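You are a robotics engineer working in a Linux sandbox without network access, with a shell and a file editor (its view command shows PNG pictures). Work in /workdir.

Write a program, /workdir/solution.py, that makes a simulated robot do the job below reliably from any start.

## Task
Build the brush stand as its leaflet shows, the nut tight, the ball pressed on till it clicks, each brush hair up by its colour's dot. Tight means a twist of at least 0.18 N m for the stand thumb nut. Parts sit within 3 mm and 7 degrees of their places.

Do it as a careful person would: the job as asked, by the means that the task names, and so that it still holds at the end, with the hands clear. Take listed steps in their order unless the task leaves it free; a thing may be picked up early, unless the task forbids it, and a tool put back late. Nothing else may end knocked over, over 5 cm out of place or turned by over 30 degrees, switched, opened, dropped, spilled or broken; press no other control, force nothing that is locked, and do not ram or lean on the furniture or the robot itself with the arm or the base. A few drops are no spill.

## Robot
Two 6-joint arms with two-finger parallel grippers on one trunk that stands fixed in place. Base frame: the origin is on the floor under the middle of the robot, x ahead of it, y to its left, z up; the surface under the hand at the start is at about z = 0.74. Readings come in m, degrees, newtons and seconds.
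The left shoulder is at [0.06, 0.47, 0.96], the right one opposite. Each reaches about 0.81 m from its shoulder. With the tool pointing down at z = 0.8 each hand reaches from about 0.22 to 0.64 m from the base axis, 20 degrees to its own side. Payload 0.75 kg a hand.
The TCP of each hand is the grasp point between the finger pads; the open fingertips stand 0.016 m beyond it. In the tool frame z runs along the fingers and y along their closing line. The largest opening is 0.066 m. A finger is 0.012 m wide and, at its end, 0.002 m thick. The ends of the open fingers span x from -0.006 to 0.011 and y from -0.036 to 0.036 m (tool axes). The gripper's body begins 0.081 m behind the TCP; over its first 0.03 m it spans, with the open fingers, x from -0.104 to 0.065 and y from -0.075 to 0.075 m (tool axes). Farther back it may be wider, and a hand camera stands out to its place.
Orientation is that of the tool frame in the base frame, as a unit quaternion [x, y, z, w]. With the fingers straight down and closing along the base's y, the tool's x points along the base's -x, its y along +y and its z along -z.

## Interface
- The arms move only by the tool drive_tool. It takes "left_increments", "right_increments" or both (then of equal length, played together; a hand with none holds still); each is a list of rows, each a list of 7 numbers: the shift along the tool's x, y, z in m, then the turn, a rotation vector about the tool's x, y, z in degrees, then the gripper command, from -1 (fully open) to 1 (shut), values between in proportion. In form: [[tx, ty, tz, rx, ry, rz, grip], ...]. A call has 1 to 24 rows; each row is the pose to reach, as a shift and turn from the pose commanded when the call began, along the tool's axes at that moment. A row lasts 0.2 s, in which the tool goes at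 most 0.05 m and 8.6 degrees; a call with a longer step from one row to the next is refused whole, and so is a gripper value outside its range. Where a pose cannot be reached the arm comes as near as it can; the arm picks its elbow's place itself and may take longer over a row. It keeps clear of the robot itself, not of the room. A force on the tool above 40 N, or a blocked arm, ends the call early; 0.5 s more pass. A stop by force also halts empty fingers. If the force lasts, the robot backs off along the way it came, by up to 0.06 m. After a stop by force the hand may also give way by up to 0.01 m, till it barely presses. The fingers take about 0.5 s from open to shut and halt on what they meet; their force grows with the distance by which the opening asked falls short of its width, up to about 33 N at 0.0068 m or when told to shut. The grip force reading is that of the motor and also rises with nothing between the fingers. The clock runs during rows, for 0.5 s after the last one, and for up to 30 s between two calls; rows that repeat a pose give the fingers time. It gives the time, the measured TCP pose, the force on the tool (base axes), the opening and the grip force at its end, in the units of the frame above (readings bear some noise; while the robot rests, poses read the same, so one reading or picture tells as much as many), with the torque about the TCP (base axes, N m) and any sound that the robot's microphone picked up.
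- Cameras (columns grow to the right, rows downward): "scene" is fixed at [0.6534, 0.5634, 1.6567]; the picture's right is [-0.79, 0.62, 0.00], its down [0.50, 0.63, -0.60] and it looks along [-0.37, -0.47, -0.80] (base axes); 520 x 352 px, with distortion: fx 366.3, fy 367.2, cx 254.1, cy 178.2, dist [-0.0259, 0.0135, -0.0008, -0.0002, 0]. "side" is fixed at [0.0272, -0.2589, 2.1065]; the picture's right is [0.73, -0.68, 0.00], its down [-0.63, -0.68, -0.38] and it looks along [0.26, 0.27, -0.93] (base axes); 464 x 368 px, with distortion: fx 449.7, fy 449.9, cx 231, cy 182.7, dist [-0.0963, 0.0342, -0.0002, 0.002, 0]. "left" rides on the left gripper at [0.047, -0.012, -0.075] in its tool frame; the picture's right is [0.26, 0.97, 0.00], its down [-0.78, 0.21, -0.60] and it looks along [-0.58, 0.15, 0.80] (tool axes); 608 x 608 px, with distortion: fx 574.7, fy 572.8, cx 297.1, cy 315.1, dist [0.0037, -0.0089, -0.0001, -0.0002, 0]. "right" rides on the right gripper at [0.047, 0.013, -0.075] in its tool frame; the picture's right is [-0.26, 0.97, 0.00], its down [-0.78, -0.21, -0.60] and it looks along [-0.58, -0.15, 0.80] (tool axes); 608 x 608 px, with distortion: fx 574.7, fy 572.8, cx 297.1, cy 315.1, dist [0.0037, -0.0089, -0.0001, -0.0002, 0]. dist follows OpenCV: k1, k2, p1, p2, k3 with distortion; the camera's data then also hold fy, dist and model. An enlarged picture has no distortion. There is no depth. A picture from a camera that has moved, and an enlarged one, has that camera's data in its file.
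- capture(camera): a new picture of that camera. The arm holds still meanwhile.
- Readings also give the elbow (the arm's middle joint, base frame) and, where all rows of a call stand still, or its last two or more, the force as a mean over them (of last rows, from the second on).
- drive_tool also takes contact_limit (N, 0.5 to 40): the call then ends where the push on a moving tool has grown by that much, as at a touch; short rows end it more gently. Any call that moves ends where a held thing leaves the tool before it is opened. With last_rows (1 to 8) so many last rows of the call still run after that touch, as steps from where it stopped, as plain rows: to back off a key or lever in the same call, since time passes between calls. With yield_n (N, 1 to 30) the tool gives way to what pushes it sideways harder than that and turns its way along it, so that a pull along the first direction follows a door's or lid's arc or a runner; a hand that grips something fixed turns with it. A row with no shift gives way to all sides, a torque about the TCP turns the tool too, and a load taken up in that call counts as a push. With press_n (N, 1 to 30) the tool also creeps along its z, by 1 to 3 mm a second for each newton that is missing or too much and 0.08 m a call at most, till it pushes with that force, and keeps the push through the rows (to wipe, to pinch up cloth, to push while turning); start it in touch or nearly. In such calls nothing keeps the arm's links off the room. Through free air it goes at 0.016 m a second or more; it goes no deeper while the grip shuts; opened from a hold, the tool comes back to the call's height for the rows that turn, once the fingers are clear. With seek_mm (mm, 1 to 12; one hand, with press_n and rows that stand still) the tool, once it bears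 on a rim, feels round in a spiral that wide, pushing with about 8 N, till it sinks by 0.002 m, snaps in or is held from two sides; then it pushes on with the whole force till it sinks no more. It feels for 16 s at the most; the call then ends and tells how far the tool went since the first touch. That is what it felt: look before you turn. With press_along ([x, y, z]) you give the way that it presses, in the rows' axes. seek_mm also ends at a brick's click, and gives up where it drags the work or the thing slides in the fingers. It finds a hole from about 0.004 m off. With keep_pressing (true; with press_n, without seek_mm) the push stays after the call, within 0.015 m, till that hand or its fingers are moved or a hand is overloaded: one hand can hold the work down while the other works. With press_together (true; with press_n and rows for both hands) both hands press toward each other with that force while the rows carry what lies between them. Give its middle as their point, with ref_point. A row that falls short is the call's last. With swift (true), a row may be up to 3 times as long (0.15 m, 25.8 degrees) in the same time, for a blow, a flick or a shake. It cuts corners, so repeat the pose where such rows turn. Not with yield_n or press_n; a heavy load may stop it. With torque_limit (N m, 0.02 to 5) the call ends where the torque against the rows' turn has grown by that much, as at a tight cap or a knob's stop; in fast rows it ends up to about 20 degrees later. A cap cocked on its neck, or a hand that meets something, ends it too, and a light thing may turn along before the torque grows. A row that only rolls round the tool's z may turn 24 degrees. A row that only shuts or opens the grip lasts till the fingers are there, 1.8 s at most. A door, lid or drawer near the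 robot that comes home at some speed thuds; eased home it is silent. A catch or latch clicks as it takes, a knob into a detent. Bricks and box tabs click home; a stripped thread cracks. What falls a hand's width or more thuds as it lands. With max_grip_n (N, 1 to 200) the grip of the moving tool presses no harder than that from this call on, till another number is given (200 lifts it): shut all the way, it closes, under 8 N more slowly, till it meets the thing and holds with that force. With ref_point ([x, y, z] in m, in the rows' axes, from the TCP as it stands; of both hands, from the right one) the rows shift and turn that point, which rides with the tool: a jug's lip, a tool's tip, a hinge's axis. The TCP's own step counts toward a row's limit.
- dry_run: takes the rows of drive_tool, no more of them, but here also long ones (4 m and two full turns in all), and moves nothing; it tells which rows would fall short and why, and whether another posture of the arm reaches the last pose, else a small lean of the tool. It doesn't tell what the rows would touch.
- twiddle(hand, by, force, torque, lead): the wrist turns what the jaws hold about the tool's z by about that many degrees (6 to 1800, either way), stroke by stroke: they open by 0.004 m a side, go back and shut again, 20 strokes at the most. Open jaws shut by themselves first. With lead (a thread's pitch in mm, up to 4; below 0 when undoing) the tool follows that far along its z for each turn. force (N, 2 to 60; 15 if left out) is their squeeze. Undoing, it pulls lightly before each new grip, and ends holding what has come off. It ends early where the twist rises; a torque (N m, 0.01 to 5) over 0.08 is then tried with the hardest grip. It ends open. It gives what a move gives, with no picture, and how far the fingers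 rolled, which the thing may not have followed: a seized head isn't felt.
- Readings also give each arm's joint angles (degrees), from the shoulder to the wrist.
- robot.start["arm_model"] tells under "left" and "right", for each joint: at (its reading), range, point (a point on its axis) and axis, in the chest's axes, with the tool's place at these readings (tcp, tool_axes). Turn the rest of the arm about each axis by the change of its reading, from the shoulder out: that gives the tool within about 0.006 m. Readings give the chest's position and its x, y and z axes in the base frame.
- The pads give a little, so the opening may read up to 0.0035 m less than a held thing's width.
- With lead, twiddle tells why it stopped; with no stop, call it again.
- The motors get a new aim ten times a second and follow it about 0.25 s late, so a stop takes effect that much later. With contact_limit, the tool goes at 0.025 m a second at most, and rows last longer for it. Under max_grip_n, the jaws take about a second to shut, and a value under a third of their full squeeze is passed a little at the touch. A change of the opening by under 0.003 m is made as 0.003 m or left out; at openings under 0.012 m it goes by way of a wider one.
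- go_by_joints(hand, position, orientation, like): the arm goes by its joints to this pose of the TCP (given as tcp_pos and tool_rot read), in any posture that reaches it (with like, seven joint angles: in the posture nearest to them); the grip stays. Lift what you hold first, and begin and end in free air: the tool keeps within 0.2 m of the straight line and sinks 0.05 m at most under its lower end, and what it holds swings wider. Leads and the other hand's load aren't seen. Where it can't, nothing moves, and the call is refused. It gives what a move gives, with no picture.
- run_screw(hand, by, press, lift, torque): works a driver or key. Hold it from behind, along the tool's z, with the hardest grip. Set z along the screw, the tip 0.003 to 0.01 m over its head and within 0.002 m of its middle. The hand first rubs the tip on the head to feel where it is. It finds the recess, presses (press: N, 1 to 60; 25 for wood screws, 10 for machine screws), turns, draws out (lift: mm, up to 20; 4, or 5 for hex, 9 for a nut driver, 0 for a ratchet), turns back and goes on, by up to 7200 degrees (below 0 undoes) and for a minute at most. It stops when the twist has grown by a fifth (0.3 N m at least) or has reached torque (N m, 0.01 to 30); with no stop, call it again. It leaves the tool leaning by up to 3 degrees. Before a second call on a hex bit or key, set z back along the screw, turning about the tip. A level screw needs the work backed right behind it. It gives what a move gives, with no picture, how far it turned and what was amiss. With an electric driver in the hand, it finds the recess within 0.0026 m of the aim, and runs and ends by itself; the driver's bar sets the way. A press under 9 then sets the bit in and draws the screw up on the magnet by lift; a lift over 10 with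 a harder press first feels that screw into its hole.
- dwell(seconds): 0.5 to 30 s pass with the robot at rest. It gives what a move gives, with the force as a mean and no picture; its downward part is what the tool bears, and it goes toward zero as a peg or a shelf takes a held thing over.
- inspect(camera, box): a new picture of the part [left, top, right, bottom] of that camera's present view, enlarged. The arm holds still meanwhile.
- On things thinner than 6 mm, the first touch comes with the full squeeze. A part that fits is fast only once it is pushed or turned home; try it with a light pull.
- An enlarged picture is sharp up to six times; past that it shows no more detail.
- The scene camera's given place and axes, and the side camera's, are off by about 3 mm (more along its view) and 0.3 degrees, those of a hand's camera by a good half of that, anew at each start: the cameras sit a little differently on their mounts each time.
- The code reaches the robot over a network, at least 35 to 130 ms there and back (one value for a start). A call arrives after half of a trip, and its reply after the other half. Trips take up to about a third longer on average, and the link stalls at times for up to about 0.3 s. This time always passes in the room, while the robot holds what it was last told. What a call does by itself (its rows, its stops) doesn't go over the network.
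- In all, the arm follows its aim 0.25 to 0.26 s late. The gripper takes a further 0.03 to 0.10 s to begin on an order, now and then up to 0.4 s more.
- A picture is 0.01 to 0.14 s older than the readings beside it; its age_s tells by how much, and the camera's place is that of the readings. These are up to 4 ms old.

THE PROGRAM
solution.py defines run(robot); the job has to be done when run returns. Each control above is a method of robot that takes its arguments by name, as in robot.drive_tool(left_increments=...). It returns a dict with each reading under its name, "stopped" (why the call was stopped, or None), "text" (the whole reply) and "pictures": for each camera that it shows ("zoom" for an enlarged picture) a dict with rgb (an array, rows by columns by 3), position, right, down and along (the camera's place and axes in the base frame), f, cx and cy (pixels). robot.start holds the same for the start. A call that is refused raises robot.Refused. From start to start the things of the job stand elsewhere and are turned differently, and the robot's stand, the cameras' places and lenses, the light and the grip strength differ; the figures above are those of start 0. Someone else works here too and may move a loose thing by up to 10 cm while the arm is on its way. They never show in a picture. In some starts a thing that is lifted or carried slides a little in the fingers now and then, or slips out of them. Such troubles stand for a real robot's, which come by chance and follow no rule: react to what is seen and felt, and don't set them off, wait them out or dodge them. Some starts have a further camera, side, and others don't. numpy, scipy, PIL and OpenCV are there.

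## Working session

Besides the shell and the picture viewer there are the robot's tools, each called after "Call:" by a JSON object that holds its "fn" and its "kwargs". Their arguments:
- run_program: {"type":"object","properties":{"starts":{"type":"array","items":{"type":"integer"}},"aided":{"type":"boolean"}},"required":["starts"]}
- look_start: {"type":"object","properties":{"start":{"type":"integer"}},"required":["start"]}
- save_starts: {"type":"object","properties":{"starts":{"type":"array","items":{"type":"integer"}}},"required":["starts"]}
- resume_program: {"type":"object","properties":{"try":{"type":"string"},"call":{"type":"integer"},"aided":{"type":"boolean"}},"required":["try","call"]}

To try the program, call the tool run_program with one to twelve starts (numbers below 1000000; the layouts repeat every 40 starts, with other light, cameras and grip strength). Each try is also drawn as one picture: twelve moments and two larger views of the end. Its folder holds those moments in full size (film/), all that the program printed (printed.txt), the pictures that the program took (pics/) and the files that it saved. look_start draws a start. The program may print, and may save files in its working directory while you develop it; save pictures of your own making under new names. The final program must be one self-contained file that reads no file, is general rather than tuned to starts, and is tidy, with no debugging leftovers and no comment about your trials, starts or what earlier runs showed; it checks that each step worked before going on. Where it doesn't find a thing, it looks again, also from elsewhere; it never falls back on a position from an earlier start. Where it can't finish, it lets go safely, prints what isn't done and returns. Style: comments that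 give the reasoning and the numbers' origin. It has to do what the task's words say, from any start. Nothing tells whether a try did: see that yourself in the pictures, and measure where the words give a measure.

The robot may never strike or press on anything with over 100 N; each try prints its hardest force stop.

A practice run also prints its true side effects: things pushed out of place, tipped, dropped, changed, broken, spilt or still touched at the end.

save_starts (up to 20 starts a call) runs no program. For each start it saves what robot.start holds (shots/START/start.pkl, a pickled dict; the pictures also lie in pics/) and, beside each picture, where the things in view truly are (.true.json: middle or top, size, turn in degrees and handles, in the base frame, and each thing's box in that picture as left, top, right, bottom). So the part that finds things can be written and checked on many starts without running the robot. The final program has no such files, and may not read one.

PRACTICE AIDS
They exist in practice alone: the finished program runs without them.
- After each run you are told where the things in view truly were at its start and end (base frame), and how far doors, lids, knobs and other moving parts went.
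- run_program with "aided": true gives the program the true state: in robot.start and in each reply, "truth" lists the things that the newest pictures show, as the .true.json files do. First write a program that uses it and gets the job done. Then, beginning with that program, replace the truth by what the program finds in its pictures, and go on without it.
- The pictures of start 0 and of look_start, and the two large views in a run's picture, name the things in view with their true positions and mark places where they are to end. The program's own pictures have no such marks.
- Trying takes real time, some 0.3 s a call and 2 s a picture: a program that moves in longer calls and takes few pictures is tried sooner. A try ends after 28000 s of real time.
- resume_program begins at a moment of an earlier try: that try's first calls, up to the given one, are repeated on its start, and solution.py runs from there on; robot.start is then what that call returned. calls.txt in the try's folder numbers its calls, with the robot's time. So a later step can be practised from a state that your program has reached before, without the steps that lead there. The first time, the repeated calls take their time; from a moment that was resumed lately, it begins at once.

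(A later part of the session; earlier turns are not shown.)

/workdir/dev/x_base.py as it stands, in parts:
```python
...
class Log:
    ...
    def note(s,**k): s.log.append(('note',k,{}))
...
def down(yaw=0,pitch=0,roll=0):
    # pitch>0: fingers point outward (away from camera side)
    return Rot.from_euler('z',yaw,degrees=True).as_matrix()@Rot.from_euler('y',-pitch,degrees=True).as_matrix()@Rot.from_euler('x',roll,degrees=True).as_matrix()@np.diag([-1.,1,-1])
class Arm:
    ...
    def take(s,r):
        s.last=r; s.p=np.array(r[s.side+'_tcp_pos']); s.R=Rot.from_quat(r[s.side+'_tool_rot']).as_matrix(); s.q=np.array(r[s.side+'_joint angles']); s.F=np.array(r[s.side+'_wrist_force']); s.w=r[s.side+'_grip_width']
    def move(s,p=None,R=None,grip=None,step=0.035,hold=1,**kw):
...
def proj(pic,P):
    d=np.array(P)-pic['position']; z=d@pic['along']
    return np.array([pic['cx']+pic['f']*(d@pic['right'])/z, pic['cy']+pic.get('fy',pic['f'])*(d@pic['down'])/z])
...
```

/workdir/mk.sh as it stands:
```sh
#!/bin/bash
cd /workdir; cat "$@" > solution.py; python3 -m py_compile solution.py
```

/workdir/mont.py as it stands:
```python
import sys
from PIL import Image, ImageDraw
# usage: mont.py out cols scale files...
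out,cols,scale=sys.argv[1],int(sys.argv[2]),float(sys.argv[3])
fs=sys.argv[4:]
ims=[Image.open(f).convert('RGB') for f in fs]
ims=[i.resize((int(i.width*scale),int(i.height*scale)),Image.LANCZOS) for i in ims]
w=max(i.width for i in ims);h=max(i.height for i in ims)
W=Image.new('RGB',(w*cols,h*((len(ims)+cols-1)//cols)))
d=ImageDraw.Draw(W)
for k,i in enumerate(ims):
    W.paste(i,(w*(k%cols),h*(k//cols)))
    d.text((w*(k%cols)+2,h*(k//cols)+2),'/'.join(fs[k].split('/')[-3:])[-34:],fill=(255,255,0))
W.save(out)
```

Call:
{"fn": "run_program", "kwargs": {"starts": [0], "aided": true}}

```text
start 0: the program ran to its end; ended at 60 s after 63 calls; force stops 0; side effects: none; picture: runs/004_start0/film.png
truly, at the start (base frame, m): brush stand foot middle [0.472, 0.039, 0.825], turned -89.0 degrees; drip dish middle [0.373, 0.189, 0.76], turned 91.0 degrees; short sleeve middle [0.62, 0.163, 0.752], turned 92.0 degrees; socket disc middle [0.31, 0.404, 0.763], turned -130.0 degrees; long sleeve middle [0.587, 0.251, 0.769], turned -87.0 degrees; guide disc middle [0.467, 0.333, 0.761], turned 151.0 degrees; fibre washer middle [0.331, 0.082, 0.761], turned -89.0 degrees; red-handled brush middle [0.477, -0.187, 0.847], turned -89.0 degrees; orange-handled brush middle [0.388, -0.247, 0.847], turned -89.0 degrees; yellow-handled brush middle [0.476, -0.3, 0.847], turned -89.0 degrees; green-handled brush middle [0.386, -0.135, 0.847], turned -89.0 degrees; blue-handled brush middle [0.388, -0.299, 0.847], turned -89.0 degrees; purple-handled brush middle [0.476, -0.134, 0.847], turned -89.0 degrees; black-handled brush middle [0.387, -0.191, 0.847], turned -89.0 degrees; white-handled brush middle [0.475, -0.244, 0.847], turned -89.0 degrees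; stand thumb nut middle [0.332, 0.017, 0.759], turned -89.0 degrees
truly, at the end (base frame, m): brush stand foot middle [0.472, 0.039, 0.825], turned -89.0 degrees; drip dish middle [0.373, 0.189, 0.76], turned 91.0 degrees; short sleeve middle [0.62, 0.163, 0.752], turned 92.0 degrees; socket disc middle [0.31, 0.404, 0.763], turned -130.0 degrees; long sleeve middle [0.587, 0.251, 0.769], turned -87.0 degrees; guide disc middle [0.467, 0.333, 0.761], turned 151.0 degrees; fibre washer middle [0.331, 0.082, 0.761], turned -89.0 degrees; red-handled brush middle [0.477, -0.187, 0.847], turned -89.0 degrees; orange-handled brush middle [0.388, -0.247, 0.847], turned -89.0 degrees; yellow-handled brush middle [0.476, -0.3, 0.847], turned -89.0 degrees; green-handled brush middle [0.386, -0.135, 0.847], turned -89.0 degrees; blue-handled brush middle [0.388, -0.299, 0.847], turned -89.0 degrees; purple-handled brush middle [0.476, -0.134, 0.847], turned -89.0 degrees; black-handled brush middle [0.387, -0.191, 0.847], turned -89.0 degrees; white-handled brush middle [0.475, -0.244, 0.847], turned -89.0 degrees; stand thumb nut middle [0.332, 0.017, 0.759], turned -89.0 degrees
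drip dish [ 0.0014 -0.0016  0.0054] [-3.43773531e-01 -9.70634731e-20  1.14591177e-01] [ 1.1 -0.5  4.5] [ 41.8  25.3   0.  101.7   0.4  52.7  41.7]
socket disc [ 0.0011 -0.0029  0.0023] [-0.68753881 -0.1145898   0.34376941] [ 1.4 -1.   5.6] [ 14.8   2.1   0.  138.8   1.   38.9  14.2]
guide disc [-0.0003 -0.0022  0.0038] [-0.80212541  0.          0.34376803] [ 0.9 -1.   4.9] [18.6 26.5  0.  99.9  0.9 53.4 18.3]
long sleeve [-0.0005 -0.001   0.0003] [-0.5729492   0.45835936  0.22917968] [-4.8  2.8  2.8] [22.4 53.9  0.  47.6  0.8 78.8 22.4]
short sleeve [-0.0327  0.0849  0.0022] [-0.68753927  0.22917976  0.22917976] [ 3.1 -1.   4.7] [22.6 54.4  0.  47.7  0.8 77.9 22.6]
fibre washer [-0.0302  0.0849  0.0039] [-0.57295149 -0.2291806   0.2291806 ] [ 1.7 -0.8  4.6] [ 51.4  21.3   0.  111.4   0.3  46.7  51.4]
stand thumb nut [-0.0321  0.0848  0.0054] [-0.45836257 -0.22918128  0.22918128] [ 1.  -1.6  4.1] [56.8 29.   0.  97.8  0.2 52.8 56.9]
brush stand foot [-0.0312  0.0855  0.004 ] [-0.3437725  -0.11459083  0.3437725 ] [ 1.4 -1.4  2.6] [42.1 33.1  0.  60.8  0.2 85.9 42.4]
[-0.0322  0.0846  0.0064] [-0.65427124 -0.45909621  0.44835627] [-0.7 -1.8  4.6] [ 59.8   6.6   0.  120.8 -40.7  26.4  63. ]
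[-0.0325  0.0841  0.0059] [-0.56465213 -0.25707183  0.32512598] [-2.1 -0.7  3.2] [ 59.9  16.6   0.  124.1 -66.4  18.3  90.8]
[-0.029   0.0855 -0.0011] [0.21330173 0.13581993 0.15860135] [ 2.9 -8.3 -4.8] [ 70.2   6.    0.  143.7 -83.9  21.8 118.3]
[-0.0303  0.0852  0.0012] [-0.22536808 -0.23477104  0.0661006 ] [ 0.8 -8.4 -3.6] [  59.8   -5.9    0.   160.2 -108.7   17.6  134.7]
-0.5 0.0499
0 0.0331
0.4 0.02
0.7 0.0099
1 0.0
```

```bash
cd /workdir; d=$(ls -d runs/* | tail -1); echo $d; cat $d/printed.txt; ls $d $d/pics | grep -v json | tr '\n' ' '; tail -1 $d/calls.txt
```

```text
runs/004_start0
drip dish [ 0.0014 -0.0016  0.0054] [-3.43773531e-01 -9.70634731e-20  1.14591177e-01] [ 1.1 -0.5  4.5] [ 41.8  25.3   0.  101.7   0.4  52.7  41.7]
socket disc [ 0.0011 -0.0029  0.0023] [-0.68753881 -0.1145898   0.34376941] [ 1.4 -1.   5.6] [ 14.8   2.1   0.  138.8   1.   38.9  14.2]
guide disc [-0.0003 -0.0022  0.0038] [-0.80212541  0.          0.34376803] [ 0.9 -1.   4.9] [18.6 26.5  0.  99.9  0.9 53.4 18.3]
long sleeve [-0.0005 -0.001   0.0003] [-0.5729492   0.45835936  0.22917968] [-4.8  2.8  2.8] [22.4 53.9  0.  47.6  0.8 78.8 22.4]
short sleeve [-0.0327  0.0849  0.0022] [-0.68753927  0.22917976  0.22917976] [ 3.1 -1.   4.7] [22.6 54.4  0.  47.7  0.8 77.9 22.6]
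fibre washer [-0.0302  0.0849  0.0039] [-0.57295149 -0.2291806   0.2291806 ] [ 1.7 -0.8  4.6] [ 51.4  21.3   0.  111.4   0.3  46.7  51.4]
stand thumb nut [-0.0321  0.0848  0.0054] [-0.45836257 -0.22918128  0.22918128] [ 1.  -1.6  4.1] [56.8 29.   0.  97.8  0.2 52.8 56.9]
brush stand foot [-0.0312  0.0855  0.004 ] [-0.3437725  -0.11459083  0.3437725 ] [ 1.4 -1.4  2.6] [42.1 33.1  0.  60.8  0.2 85.9 42.4]
[-0.0322  0.0846  0.0064] [-0.65427124 -0.45909621  0.44835627] [-0.7 -1.8  4.6] [ 59.8   6.6   0.  120.8 -40.7  26.4  63. ]
[-0.0325  0.0841  0.0059] [-0.56465213 -0.25707183  0.32512598] [-2.1 -0.7  3.2] [ 59.9  16.6   0.  124.1 -66.4  18.3  90.8]
[-0.029   0.0855 -0.0011] [0.21330173 0.13581993 0.15860135] [ 2.9 -8.3 -4.8] [ 70.2   6.    0.  143.7 -83.9  21.8 118.3]
[-0.0303  0.0852  0.0012] [-0.22536808 -0.23477104  0.0661006 ] [ 0.8 -8.4 -3.6] [  59.8   -5.9    0.   160.2 -108.7   17.6  134.7]
-0.5 0.0499
0 0.0331
0.4 0.02
0.7 0.0099
1 0.0
runs/004_start0: calls.txt film film.png log.pkl pics printed.txt solution.py  runs/004_start0/pics: 000_left.png 000_right.png 000_scene.png 000_side.png 006_left.png 007_zoom.png 012_left.png 013_zoom.png 018_left.png 019_zoom.png 024_left.png 025_zoom.png 030_left.png 031_zoom.png 036_left.png 037_zoom.png 041_left.png 042_zoom.png 047_left.png 048_zoom.png 052_left.png 053_zoom.png 055_left.png 056_zoom.png 058_left.png 061_left.png 064_left.png 066_left.png 069_left.png 071_left.png 073_left.png 63 59.7 s capture
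```

```bash
cd /workdir; P=runs/004_start0/pics; python3 mont.py /tmp/m.png 4 0.7 $P/006_left.png $P/007_zoom.png $P/012_left.png $P/013_zoom.png $P/018_left.png $P/019_zoom.png $P/024_left.png $P/025_zoom.png $P/036_left.png $P/041_left.png $P/047_left.png $P/048_zoom.png;  python3 mont.py /tmp/m2.png 4 0.7 $P/05[2-8]*.png $P/06[149]*.png
```

```text
(no output)
```

View /tmp/m.png

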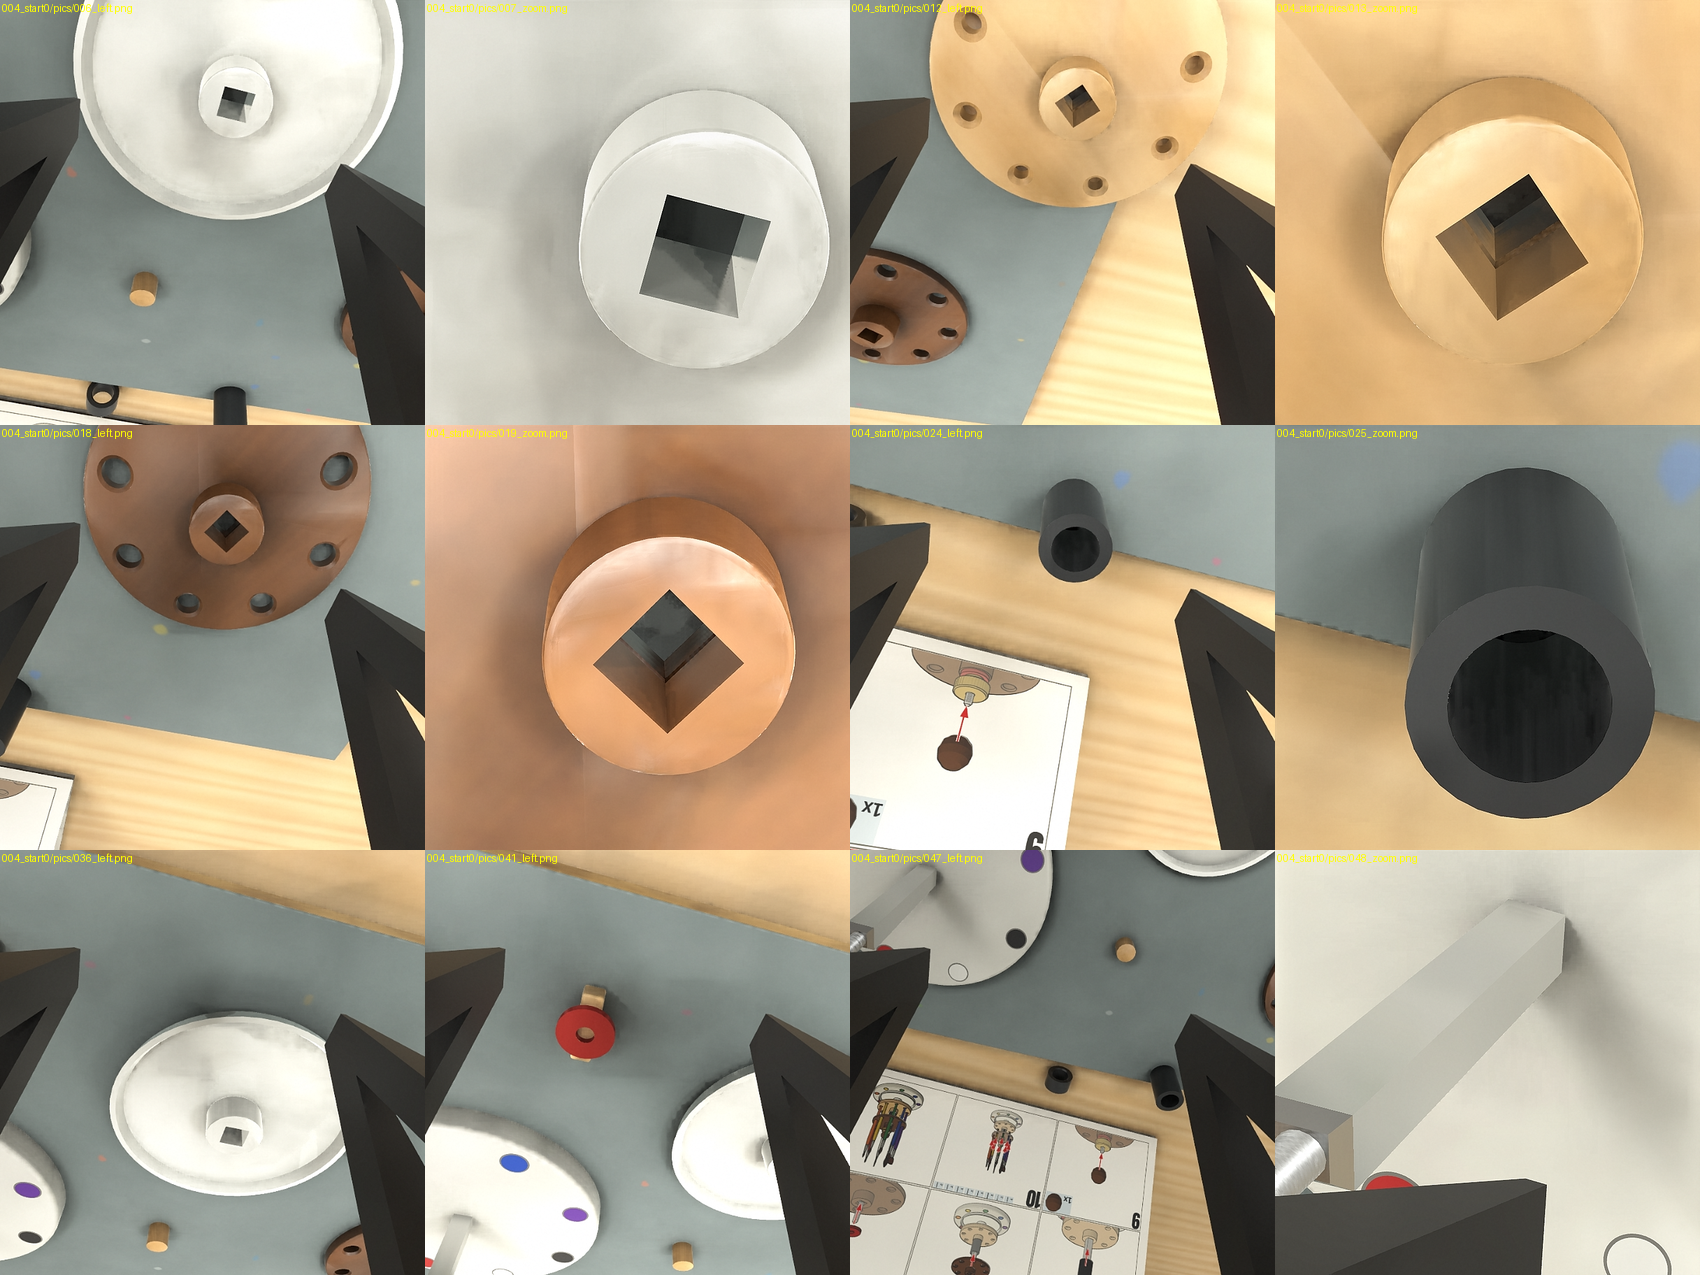

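View /tmp/m2.png

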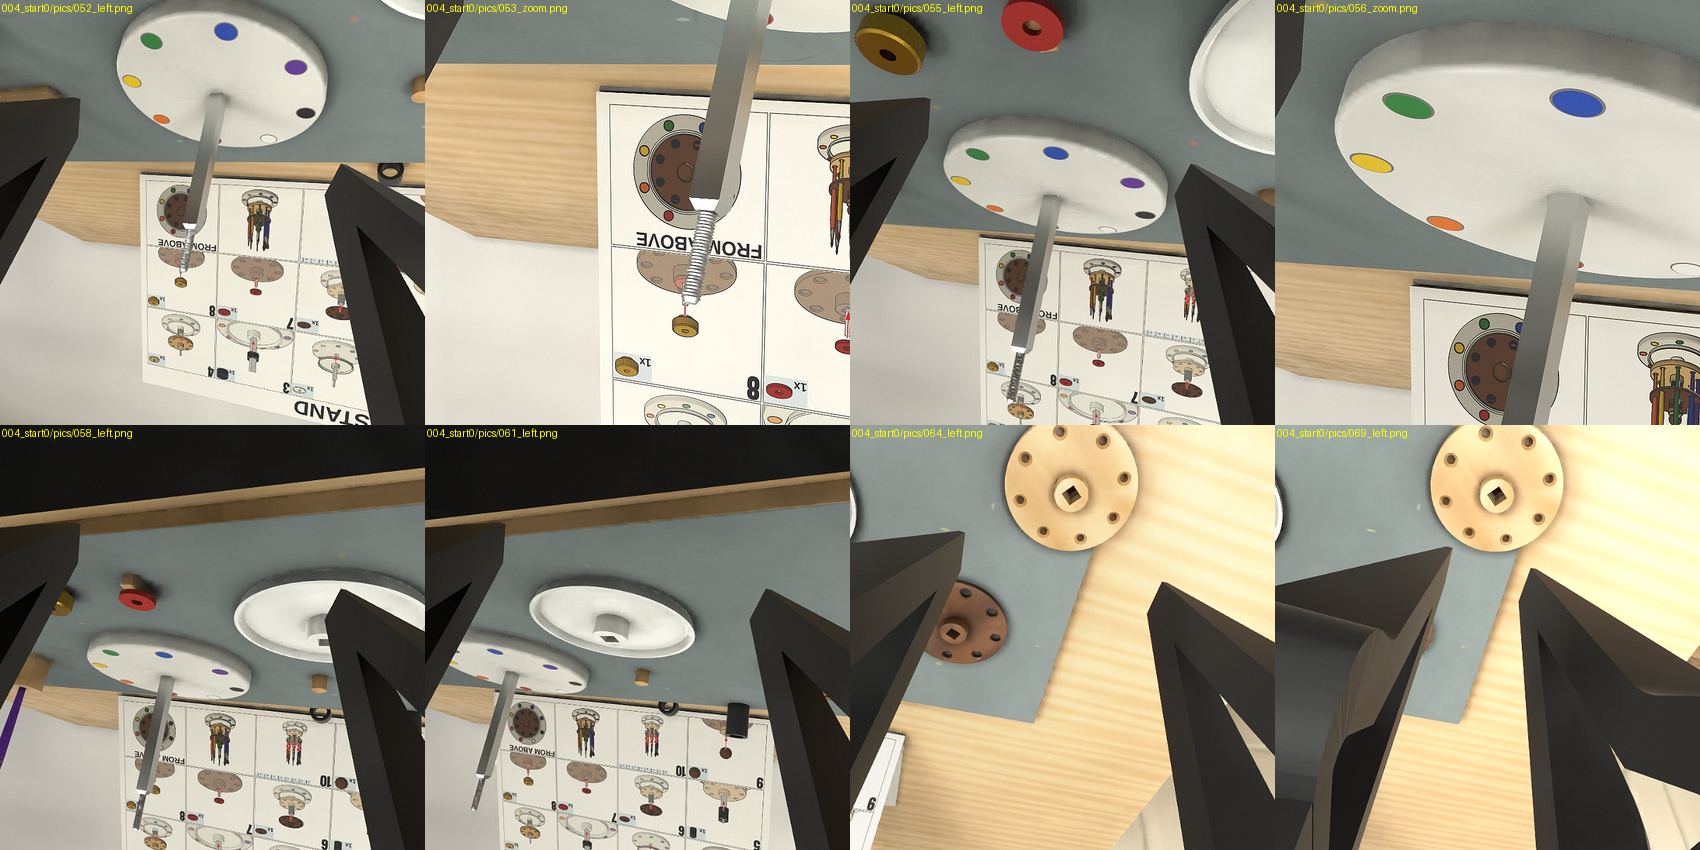

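```bash
cd /workdir && cat > dev/x_kin.py <<'E'
def Rz(a): c,s=np.cos(a),np.sin(a); return np.array([[c,-s,0],[s,c,0],[0,0,1.]])
def Ry(a): c,s=np.cos(a),np.sin(a); return np.array([[c,0,s],[0,1.,0],[-s,0,c]])
SG={'left':-1,'right':1}
SH={'left':np.array([.06,.47,.96]),'right':np.array([.06,-.47,.96])}
def qread(side,q7):
    q=np.radians(np.array(q7)[[0,1,3,4,5,6]]); q[[0,3,5]]*=SG[side]; return q
def chain(side,q):
    R=Rz(q[0]); ax=[R[:,2],R[:,1],R[:,1]]; s=SH[side]
    R=R@Ry(q[1]); e=s+R@[.06,0,.3]; R=R@Ry(q[2]); w=e+R[:,2]*.3; ax.append(R[:,2])
    R=R@Rz(q[3]); ax.append(R[:,1]); R=R@Ry(q[4]); ax.append(R[:,2]); R=R@Rz(q[5])
    return w+R[:,2]*.1998,R,np.array(ax),np.array([s,s,e,w,w,w])
def fk(side,q): return chain(side,q)[:2]
def jac(side,q):
    p,R,ax,pt=chain(side,q); return np.vstack([np.cross(ax,p-pt).T,ax.T])
def ik(side,p,R):
    w=np.array(p)-R[:,2]*.1998-SH[side]; q1=np.arctan2(w[1],w[0]); r=np.hypot(w[0],w[1]); d=np.hypot(r,w[2])
    a=np.hypot(.06,.3); b=.3; o=np.arctan2(.06,.3)
    if d>0.600 or d<0.15: return None
    bend=np.arccos((d*d-a*a-b*b)/(2*a*b)); q2=np.arctan2(r,w[2])-np.arctan2(b*np.sin(bend),a+b*np.cos(bend))-o; q3=bend+o
    M=(Rz(q1)@Ry(q2+q3)).T@R
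    q=np.array([q1,q2,q3,np.arctan2(M[1,2],M[0,2]),np.arccos(np.clip(M[2,2],-1,1)),np.arctan2(M[2,1],-M[2,0])])
    D=np.degrees(q)
    if D[1]>68 or not 15<D[4]<122 or abs(D[3])>120 or abs(D[5])>170: return None
    return q
def jmove(A,p,R,hold=2):
    q0=ik(A.side,A.cp,A.cR); q1=ik(A.side,p,R)
    if q0 is None: q0=qread(A.side,A.q)
    n=1
    while True:
        P=[fk(A.side,q0+(q1-q0)*k/n) for k in range(n+1)]
        if all(np.linalg.norm(P[k][0]-P[k+1][0])<0.04 and Rot.from_matrix(P[k][1].T@P[k+1][1]).magnitude()<np.radians(8) for k in range(n)): break
        n+=1
    P=P[1:]+[P[-1]]*hold
    while P:
        c=P[:24]; P=P[24:]
        rows=[[float(x) for x in [*(A.cR.T@(p-A.cp)),*Rot.from_matrix(A.cR.T@R).as_rotvec(degrees=True),A.grip]] for p,R in c]
        r=A.robot.drive_tool(**{A.side+'_increments':rows}); A.take(r); A.cp,A.cR=c[-1]
        A.robot.note(side=A.side,cp=A.cp.copy(),cR=A.cR.copy())
        if r['stopped']: print('STOP',r['stopped'])
E
cat > dev/x2.py <<'E'
def main(robot):
    T={t['name']:np.array(t['centre']) for t in robot.start['truth']}
    F=T['brush stand foot']*[1,1,0]+[0,0,0.79]
    rng=np.random.default_rng(1)
    arms={s:Arm(robot,s) for s in SG}
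    for s,A in arms.items():
        A.move([A.cp[0],A.cp[1],1.08]); jmove(A,[0.3,-SG[s]*0.5,1.08],down(0))
    for s,A in arms.items():
        cam=np.array([.047,.0125*SG[s],-.075]); al=np.array([-.58,-.15*SG[s],.8])
        n=0
        while n<36:
            R=down(SG[s]*45+rng.uniform(-70,70),rng.uniform(-10,50),rng.uniform(-15,15))@Rz(rng.uniform(-1,1)*(2.8 if n%3==0 else 0.3))
            p=F-R@(cam+al*rng.uniform(.24,.42))+rng.normal(0,.015,3)
            q=ik(s,p,R)
            if q is None: continue
            q0=ik(s,A.cp,A.cR); ok=True
            for t in np.linspace(0,1,20):
                pp,RR=fk(s,q0+(q-q0)*t)
                pts=pp+np.array([[0,.04,.016],[0,-.04,.016],[-.12,.075,-.08],[-.12,-.075,-.08],[.065,.075,-.07],[.065,-.075,-.07]])@RR.T
                if pts[:,2].min()<0.965 or pts[:,0].max()>F[0]+.13: ok=False
            if not ok: continue
            jmove(A,p,R); robot.capture(camera=s); n+=1
            if n%6==0:
                for d in ([0,0.012,0],[0,-0.012,0],[0,0,0.012],[0,0,-0.012]):
                    if ik(s,p+d,R) is None: continue
                    A.move(p+d); A.move(p,hold=2); robot.capture(camera=s)
        jmove(A,p+[0,0,.02] if ik(s,p+[0,0,.02],R) is not None else p,R)
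        jmove(A,[0.3,-SG[s]*0.5,1.12],down(0))
E
./mk.sh dev/x_base.py dev/x_kin.py dev/x2.py
```

```text
(no output)
```

Call:
{"fn": "run_program", "kwargs": {"starts": [3,24,18], "aided": true}}

```text
start 3: the program ran to its end; ended at 351 s after 297 calls; force stops 0; side effects: none; picture: runs/005_start3/film.png
truly, at the start (base frame, m): brush stand foot middle [0.465, 0.01, 0.825], turned -90.0 degrees; drip dish middle [0.36, 0.185, 0.76], turned -90.0 degrees; short sleeve middle [0.466, 0.244, 0.759], turned -91.0 degrees; socket disc middle [0.317, 0.39, 0.763], turned 142.0 degrees; long sleeve middle [0.621, 0.242, 0.751], turned 89.0 degrees; guide disc middle [0.537, 0.332, 0.761], turned -93.0 degrees; fibre washer middle [0.325, 0.055, 0.761], turned -90.0 degrees; red-handled brush middle [0.467, -0.219, 0.847], turned -90.0 degrees; orange-handled brush middle [0.377, -0.275, 0.847], turned -90.0 degrees; yellow-handled brush middle [0.465, -0.329, 0.847], turned -90.0 degrees; green-handled brush middle [0.377, -0.163, 0.847], turned -90.0 degrees; blue-handled brush middle [0.377, -0.327, 0.847], turned -90.0 degrees; purple-handled brush middle [0.467, -0.163, 0.847], turned -90.0 degrees; black-handled brush middle [0.377, -0.219, 0.847], turned -90.0 degrees; white-handled brush middle [0.465, -0.273, 0.847], turned -90.0 degrees; stand thumb nut middle [0.325, -0.01, 0.759], turned -90.0 degrees
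truly, at the end (base frame, m): brush stand foot middle [0.465, 0.01, 0.825], turned -90.0 degrees; drip dish middle [0.36, 0.185, 0.76], turned -90.0 degrees; short sleeve middle [0.466, 0.244, 0.759], turned -91.0 degrees; socket disc middle [0.317, 0.39, 0.763], turned 142.0 degrees; long sleeve middle [0.621, 0.242, 0.751], turned 89.0 degrees; guide disc middle [0.537, 0.332, 0.761], turned -93.0 degrees; fibre washer middle [0.325, 0.055, 0.761], turned -90.0 degrees; red-handled brush middle [0.467, -0.219, 0.847], turned -90.0 degrees; orange-handled brush middle [0.377, -0.275, 0.847], turned -90.0 degrees; yellow-handled brush middle [0.465, -0.329, 0.847], turned -90.0 degrees; green-handled brush middle [0.377, -0.163, 0.847], turned -90.0 degrees; blue-handled brush middle [0.377, -0.327, 0.847], turned -90.0 degrees; purple-handled brush middle [0.467, -0.163, 0.847], turned -90.0 degrees; black-handled brush middle [0.377, -0.219, 0.847], turned -90.0 degrees; white-handled brush middle [0.465, -0.273, 0.847], turned -90.0 degrees; stand thumb nut middle [0.325, -0.01, 0.759], turned -90.0 degrees

start 24: the program ran to its end; ended at 333 s after 297 calls; force stops 0; side effects: none; picture: runs/005_start24/film.png
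truly, at the start (base frame, m): brush stand foot middle [0.465, 0.06, 0.825], turned -90.0 degrees; drip dish middle [0.326, 0.226, 0.76], turned -149.0 degrees; short sleeve middle [0.607, 0.276, 0.747], turned 151.0 degrees; socket disc middle [0.36, 0.375, 0.763], turned -90.0 degrees; long sleeve middle [0.448, 0.388, 0.769], turned -123.0 degrees; guide disc middle [0.509, 0.291, 0.761], turned -10.0 degrees; fibre washer middle [0.325, 0.105, 0.761], turned -90.0 degrees; red-handled brush middle [0.467, -0.167, 0.847], turned -90.0 degrees; orange-handled brush middle [0.377, -0.225, 0.847], turned -90.0 degrees; yellow-handled brush middle [0.465, -0.279, 0.847], turned -90.0 degrees; green-handled brush middle [0.377, -0.113, 0.847], turned -90.0 degrees; blue-handled brush middle [0.377, -0.277, 0.847], turned -90.0 degrees; purple-handled brush middle [0.467, -0.113, 0.847], turned -90.0 degrees; black-handled brush middle [0.377, -0.169, 0.847], turned -90.0 degrees; white-handled brush middle [0.465, -0.223, 0.847], turned -90.0 degrees; stand thumb nut middle [0.325, 0.04, 0.759], turned -90.0 degrees
truly, at the end (base frame, m): brush stand foot middle [0.465, 0.06, 0.825], turned -90.0 degrees; drip dish middle [0.326, 0.226, 0.76], turned -149.0 degrees; short sleeve middle [0.607, 0.276, 0.747], turned 151.0 degrees; socket disc middle [0.36, 0.375, 0.763], turned -90.0 degrees; long sleeve middle [0.448, 0.388, 0.769], turned -123.0 degrees; guide disc middle [0.509, 0.291, 0.761], turned -10.0 degrees; fibre washer middle [0.325, 0.105, 0.761], turned -90.0 degrees; red-handled brush middle [0.467, -0.167, 0.847], turned -90.0 degrees; orange-handled brush middle [0.377, -0.225, 0.847], turned -90.0 degrees; yellow-handled brush middle [0.465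, -0.279, 0.847], turned -90.0 degrees; green-handled brush middle [0.377, -0.113, 0.847], turned -90.0 degrees; blue-handled brush middle [0.377, -0.277, 0.847], turned -90.0 degrees; purple-handled brush middle [0.467, -0.113, 0.847], turned -90.0 degrees; black-handled brush middle [0.377, -0.169, 0.847], turned -90.0 degrees; white-handled brush middle [0.465, -0.223, 0.847], turned -90.0 degrees; stand thumb nut middle [0.325, 0.04, 0.759], turned -90.0 degrees

start 18: the program ran to its end; ended at 330 s after 291 calls; force stops 0; side effects: none; picture: runs/005_start18/film.png
truly, at the start (base frame, m): brush stand foot middle [0.465, 0.11, 0.825], turned -90.0 degrees; drip dish middle [0.36, 0.285, 0.76], turned -90.0 degrees; short sleeve middle [0.456, -0.004, 0.759], turned -86.0 degrees; socket disc middle [0.335, 0.492, 0.763], turned -126.0 degrees; long sleeve middle [0.584, 0.157, 0.769], turned -61.0 degrees; guide disc middle [0.528, 0.361, 0.761], turned 155.0 degrees; fibre washer middle [0.325, 0.155, 0.761], turned -90.0 degrees; red-handled brush middle [0.467, -0.119, 0.847], turned -90.0 degrees; orange-handled brush middle [0.377, -0.175, 0.847], turned -90.0 degrees; yellow-handled brush middle [0.466, -0.229, 0.847], turned -90.0 degrees; green-handled brush middle [0.377, -0.063, 0.847], turned -90.0 degrees; blue-handled brush middle [0.377, -0.227, 0.847], turned -90.0 degrees; purple-handled brush middle [0.467, -0.063, 0.847], turned -90.0 degrees; black-handled brush middle [0.377, -0.119, 0.847], turned -90.0 degrees; white-handled brush middle [0.465, -0.173, 0.847], turned -90.0 degrees; stand thumb nut middle [0.325, 0.09, 0.759], turned -90.0 degrees
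truly, at the end (base frame, m): brush stand foot middle [0.465, 0.11, 0.825], turned -90.0 degrees; drip dish middle [0.36, 0.285, 0.76], turned -90.0 degrees; short sleeve middle [0.456, -0.004, 0.759], turned -86.0 degrees; socket disc middle [0.335, 0.492, 0.763], turned -126.0 degrees; long sleeve middle [0.584, 0.157, 0.769], turned -61.0 degrees; guide disc middle [0.528, 0.361, 0.761], turned 155.0 degrees; fibre washer middle [0.325, 0.155, 0.761], turned -90.0 degrees; red-handled brush middle [0.467, -0.119, 0.847], turned -90.0 degrees; orange-handled brush middle [0.377, -0.175, 0.847], turned -90.0 degrees; yellow-handled brush middle [0.466, -0.229, 0.847], turned -90.0 degrees; green-handled brush middle [0.377, -0.063, 0.847], turned -90.0 degrees; blue-handled brush middle [0.377, -0.227, 0.847], turned -90.0 degrees; purple-handled brush middle [0.467, -0.063, 0.847], turned -90.0 degrees; black-handled brush middle [0.377, -0.119, 0.847], turned -90.0 degrees; white-handled brush middle [0.465, -0.173, 0.847], turned -90.0 degrees; stand thumb nut middle [0.325, 0.09, 0.759], turned -90.0 degrees
```

```bash
cd /workdir; ls runs; df -h . | tail -1; du -sh runs
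```

```text
003_start11
004_start0
005_start18
005_start24
005_start3
/dev/vda        252G  1.8G   80G   3% /
217M	runs
```

```bash
cd /workdir && cat > dev/an.py <<'E'
import sys,pickle,glob,os,json,numpy as np,cv2
from scipy.spatial.transform import Rotation as Rot
from scipy.optimize import least_squares
exec(open('/workdir/dev/x_base.py').read()); exec(open('/workdir/dev/x_kin.py').read())
np.set_printoptions(precision=4,suppress=True,linewidth=170)
def shots(d):
    log=pickle.load(open(d+'/log.pkl','rb'))
    files=sorted(f for f in glob.glob(d+'/pics/*.png') if not os.path.basename(f).startswith('000'))
    out=[];last=log[0][2];cmd={};i=0;prev={}
    for n,k,r in log:
        if n=='note':
            if 'cp' in k: cmd[k['side']]=(k['cp'],k['cR'])
        elif n in('capture','inspect'):
            pic=dict(list(r['pictures'].values())[0]); pic['file']=files[i]; i+=1
            out.append(dict(pic=pic,cam=k['camera'],read=last,prev=prev,cmd=dict(cmd),truth=r.get('truth')))
        elif 'time_s' in r: prev=last; last=r
    return out,log
E
cat > dev/cal1.py <<'E'
from an import *
HUE={'red':0,'orange':13,'yellow':24,'green':62,'blue':112,'purple':133}
ANG={'blue':157.5,'purple':112.5,'black':67.5,'white':22.5,'red':-22.5,'orange':-67.5,'yellow':-112.5,'green':-157.5}
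def dots(im):
    hsv=cv2.cvtColor(im,cv2.COLOR_BGR2HSV)
    mn=im.min(2).astype(float)
    bg=cv2.morphologyEx(mn,cv2.MORPH_CLOSE,np.ones((41,41)))
    m=(mn<0.68*bg).astype(np.uint8)
    n,lab,st,c=cv2.connectedComponentsWithStats(m)
    out=[]
    for i in range(1,n):
        if not 25<st[i,4]<1500: continue
        mi=(lab==i).astype(np.uint8); ct=cv2.findContours(mi,0,1)[0][0]
        if len(ct)<8: continue
        e=cv2.fitEllipse(ct); a=np.pi*(e[1][0]+1)*(e[1][1]+1)/4
        if abs(a/st[i,4]-1)>0.08: continue
        ring=cv2.dilate(mi,np.ones((7,7)))-cv2.dilate(mi,np.ones((3,3)))
        if np.median(hsv[...,1][ring>0])>45: continue
        h,s,v=hsv[int(c[i,1]),int(c[i,0])].astype(float)
        name='black' if v<80 and s<90 else min(HUE,key=lambda k:abs((h-HUE[k]+90)%180-90))
        out.append((name,c[i],st[i,4]))
    return out
res={}
for d in sys.argv[1:]:
    S,log=shots(d); F=[t for t in log[0][2]['truth'] if 'foot' in t['name']][0]['centre']
    for s in S:
        im=cv2.imread(s['pic']['file']); D=dots(im); pic=s['pic']
        P={k:np.array([F[0]+.064*np.cos(np.radians(a)),F[1]+.064*np.sin(np.radians(a)),.766]) for k,a in ANG.items()}
        U={k:proj(pic,p) for k,p in P.items()}
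        best=[]
        for k,c,a in D:
            sh=c-U[k]
            if np.linalg.norm(sh)>110: continue
            m={k2:c2 for k2,c2,a2 in D if np.linalg.norm(c2-U[k2]-sh)<22}
            if len(m)>len(best): best=m
        s['dots']=best
    print(d,[len(s['dots']) for s in S])
    pickle.dump((S,F),open(d+'/dots.pkl','wb'))
E
cd dev && python3 cal1.py ../runs/005*; cd ..; python3 mont.py /tmp/m.png 5 0.5 $(ls runs/005_start3/pics/*.png | awk 'NR%6==0')
```

```text
../runs/005_start18 [7, 6, 7, 6, 7, 7, 7, 7, 7, 7, 7, 6, 7, 7, 6, 7, 7, 7, 7, 7, 6, 7, 6, 6, 7, 6, 6, 6, 6, 6, 7, 7, 7, 6, 6, 7, 7, 7, 7, 7, 6, 6, 7, 7, 7, 6, 6, 6, 6, 6, 6, 7, 7, 6, 6, 7, 7, 7, 7, 7, 7, 6, 7, 6, 7, 7, 7, 7, 7, 7, 7, 7, 7, 6, 7, 7, 7, 7, 7, 7, 6, 7, 7, 7, 7, 7, 7, 7, 7, 6, 7, 6, 6, 6, 6, 6, 5, 7, 6, 7, 6, 6, 7, 6, 6, 6, 6, 6, 7, 7, 7, 6, 7, 7, 7, 7, 7, 7]
../runs/005_start24 [7, 6, 7, 6, 7, 7, 7, 7, 7, 7, 7, 6, 7, 7, 7, 7, 7, 7, 7, 7, 5, 7, 6, 6, 7, 6, 6, 6, 6, 6, 7, 7, 7, 5, 7, 6, 6, 5, 6, 6, 7, 7, 7, 7, 7, 6, 6, 6, 6, 6, 6, 7, 7, 6, 6, 6, 6, 7, 7, 7, 6, 5, 7, 7, 6, 7, 7, 7, 7, 7, 6, 6, 6, 7, 7, 7, 7, 7, 7, 7, 6, 7, 7, 7, 7, 7, 7, 7, 7, 7, 6, 7, 7, 6, 7, 7, 7, 7, 7, 7, 7, 7, 7, 7, 7, 7, 7, 7, 7, 7, 6, 6, 6, 7, 7, 5, 5, 5, 5, 5]
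../runs/005_start3 [7, 6, 7, 6, 7, 7, 7, 7, 7, 7, 6, 7, 6, 7, 6, 7, 7, 7, 7, 7, 5, 7, 6, 6, 6, 7, 6, 6, 7, 7, 6, 6, 7, 5, 6, 6, 7, 7, 7, 7, 7, 7, 6, 6, 7, 7, 7, 7, 7, 7, 6, 6, 6, 6, 6, 6, 6, 6, 6, 6, 7, 7, 7, 6, 7, 6, 6, 6, 6, 6, 7, 6, 7, 7, 7, 7, 7, 7, 7, 7, 6, 7, 7, 7, 7, 7, 7, 7, 7, 7, 7, 7, 7, 6, 7, 7, 7, 7, 7, 7, 7, 7, 7, 7, 6, 7, 7, 7, 7, 7, 6, 7, 6, 7, 7, 7, 7, 7, 7, 7]
```

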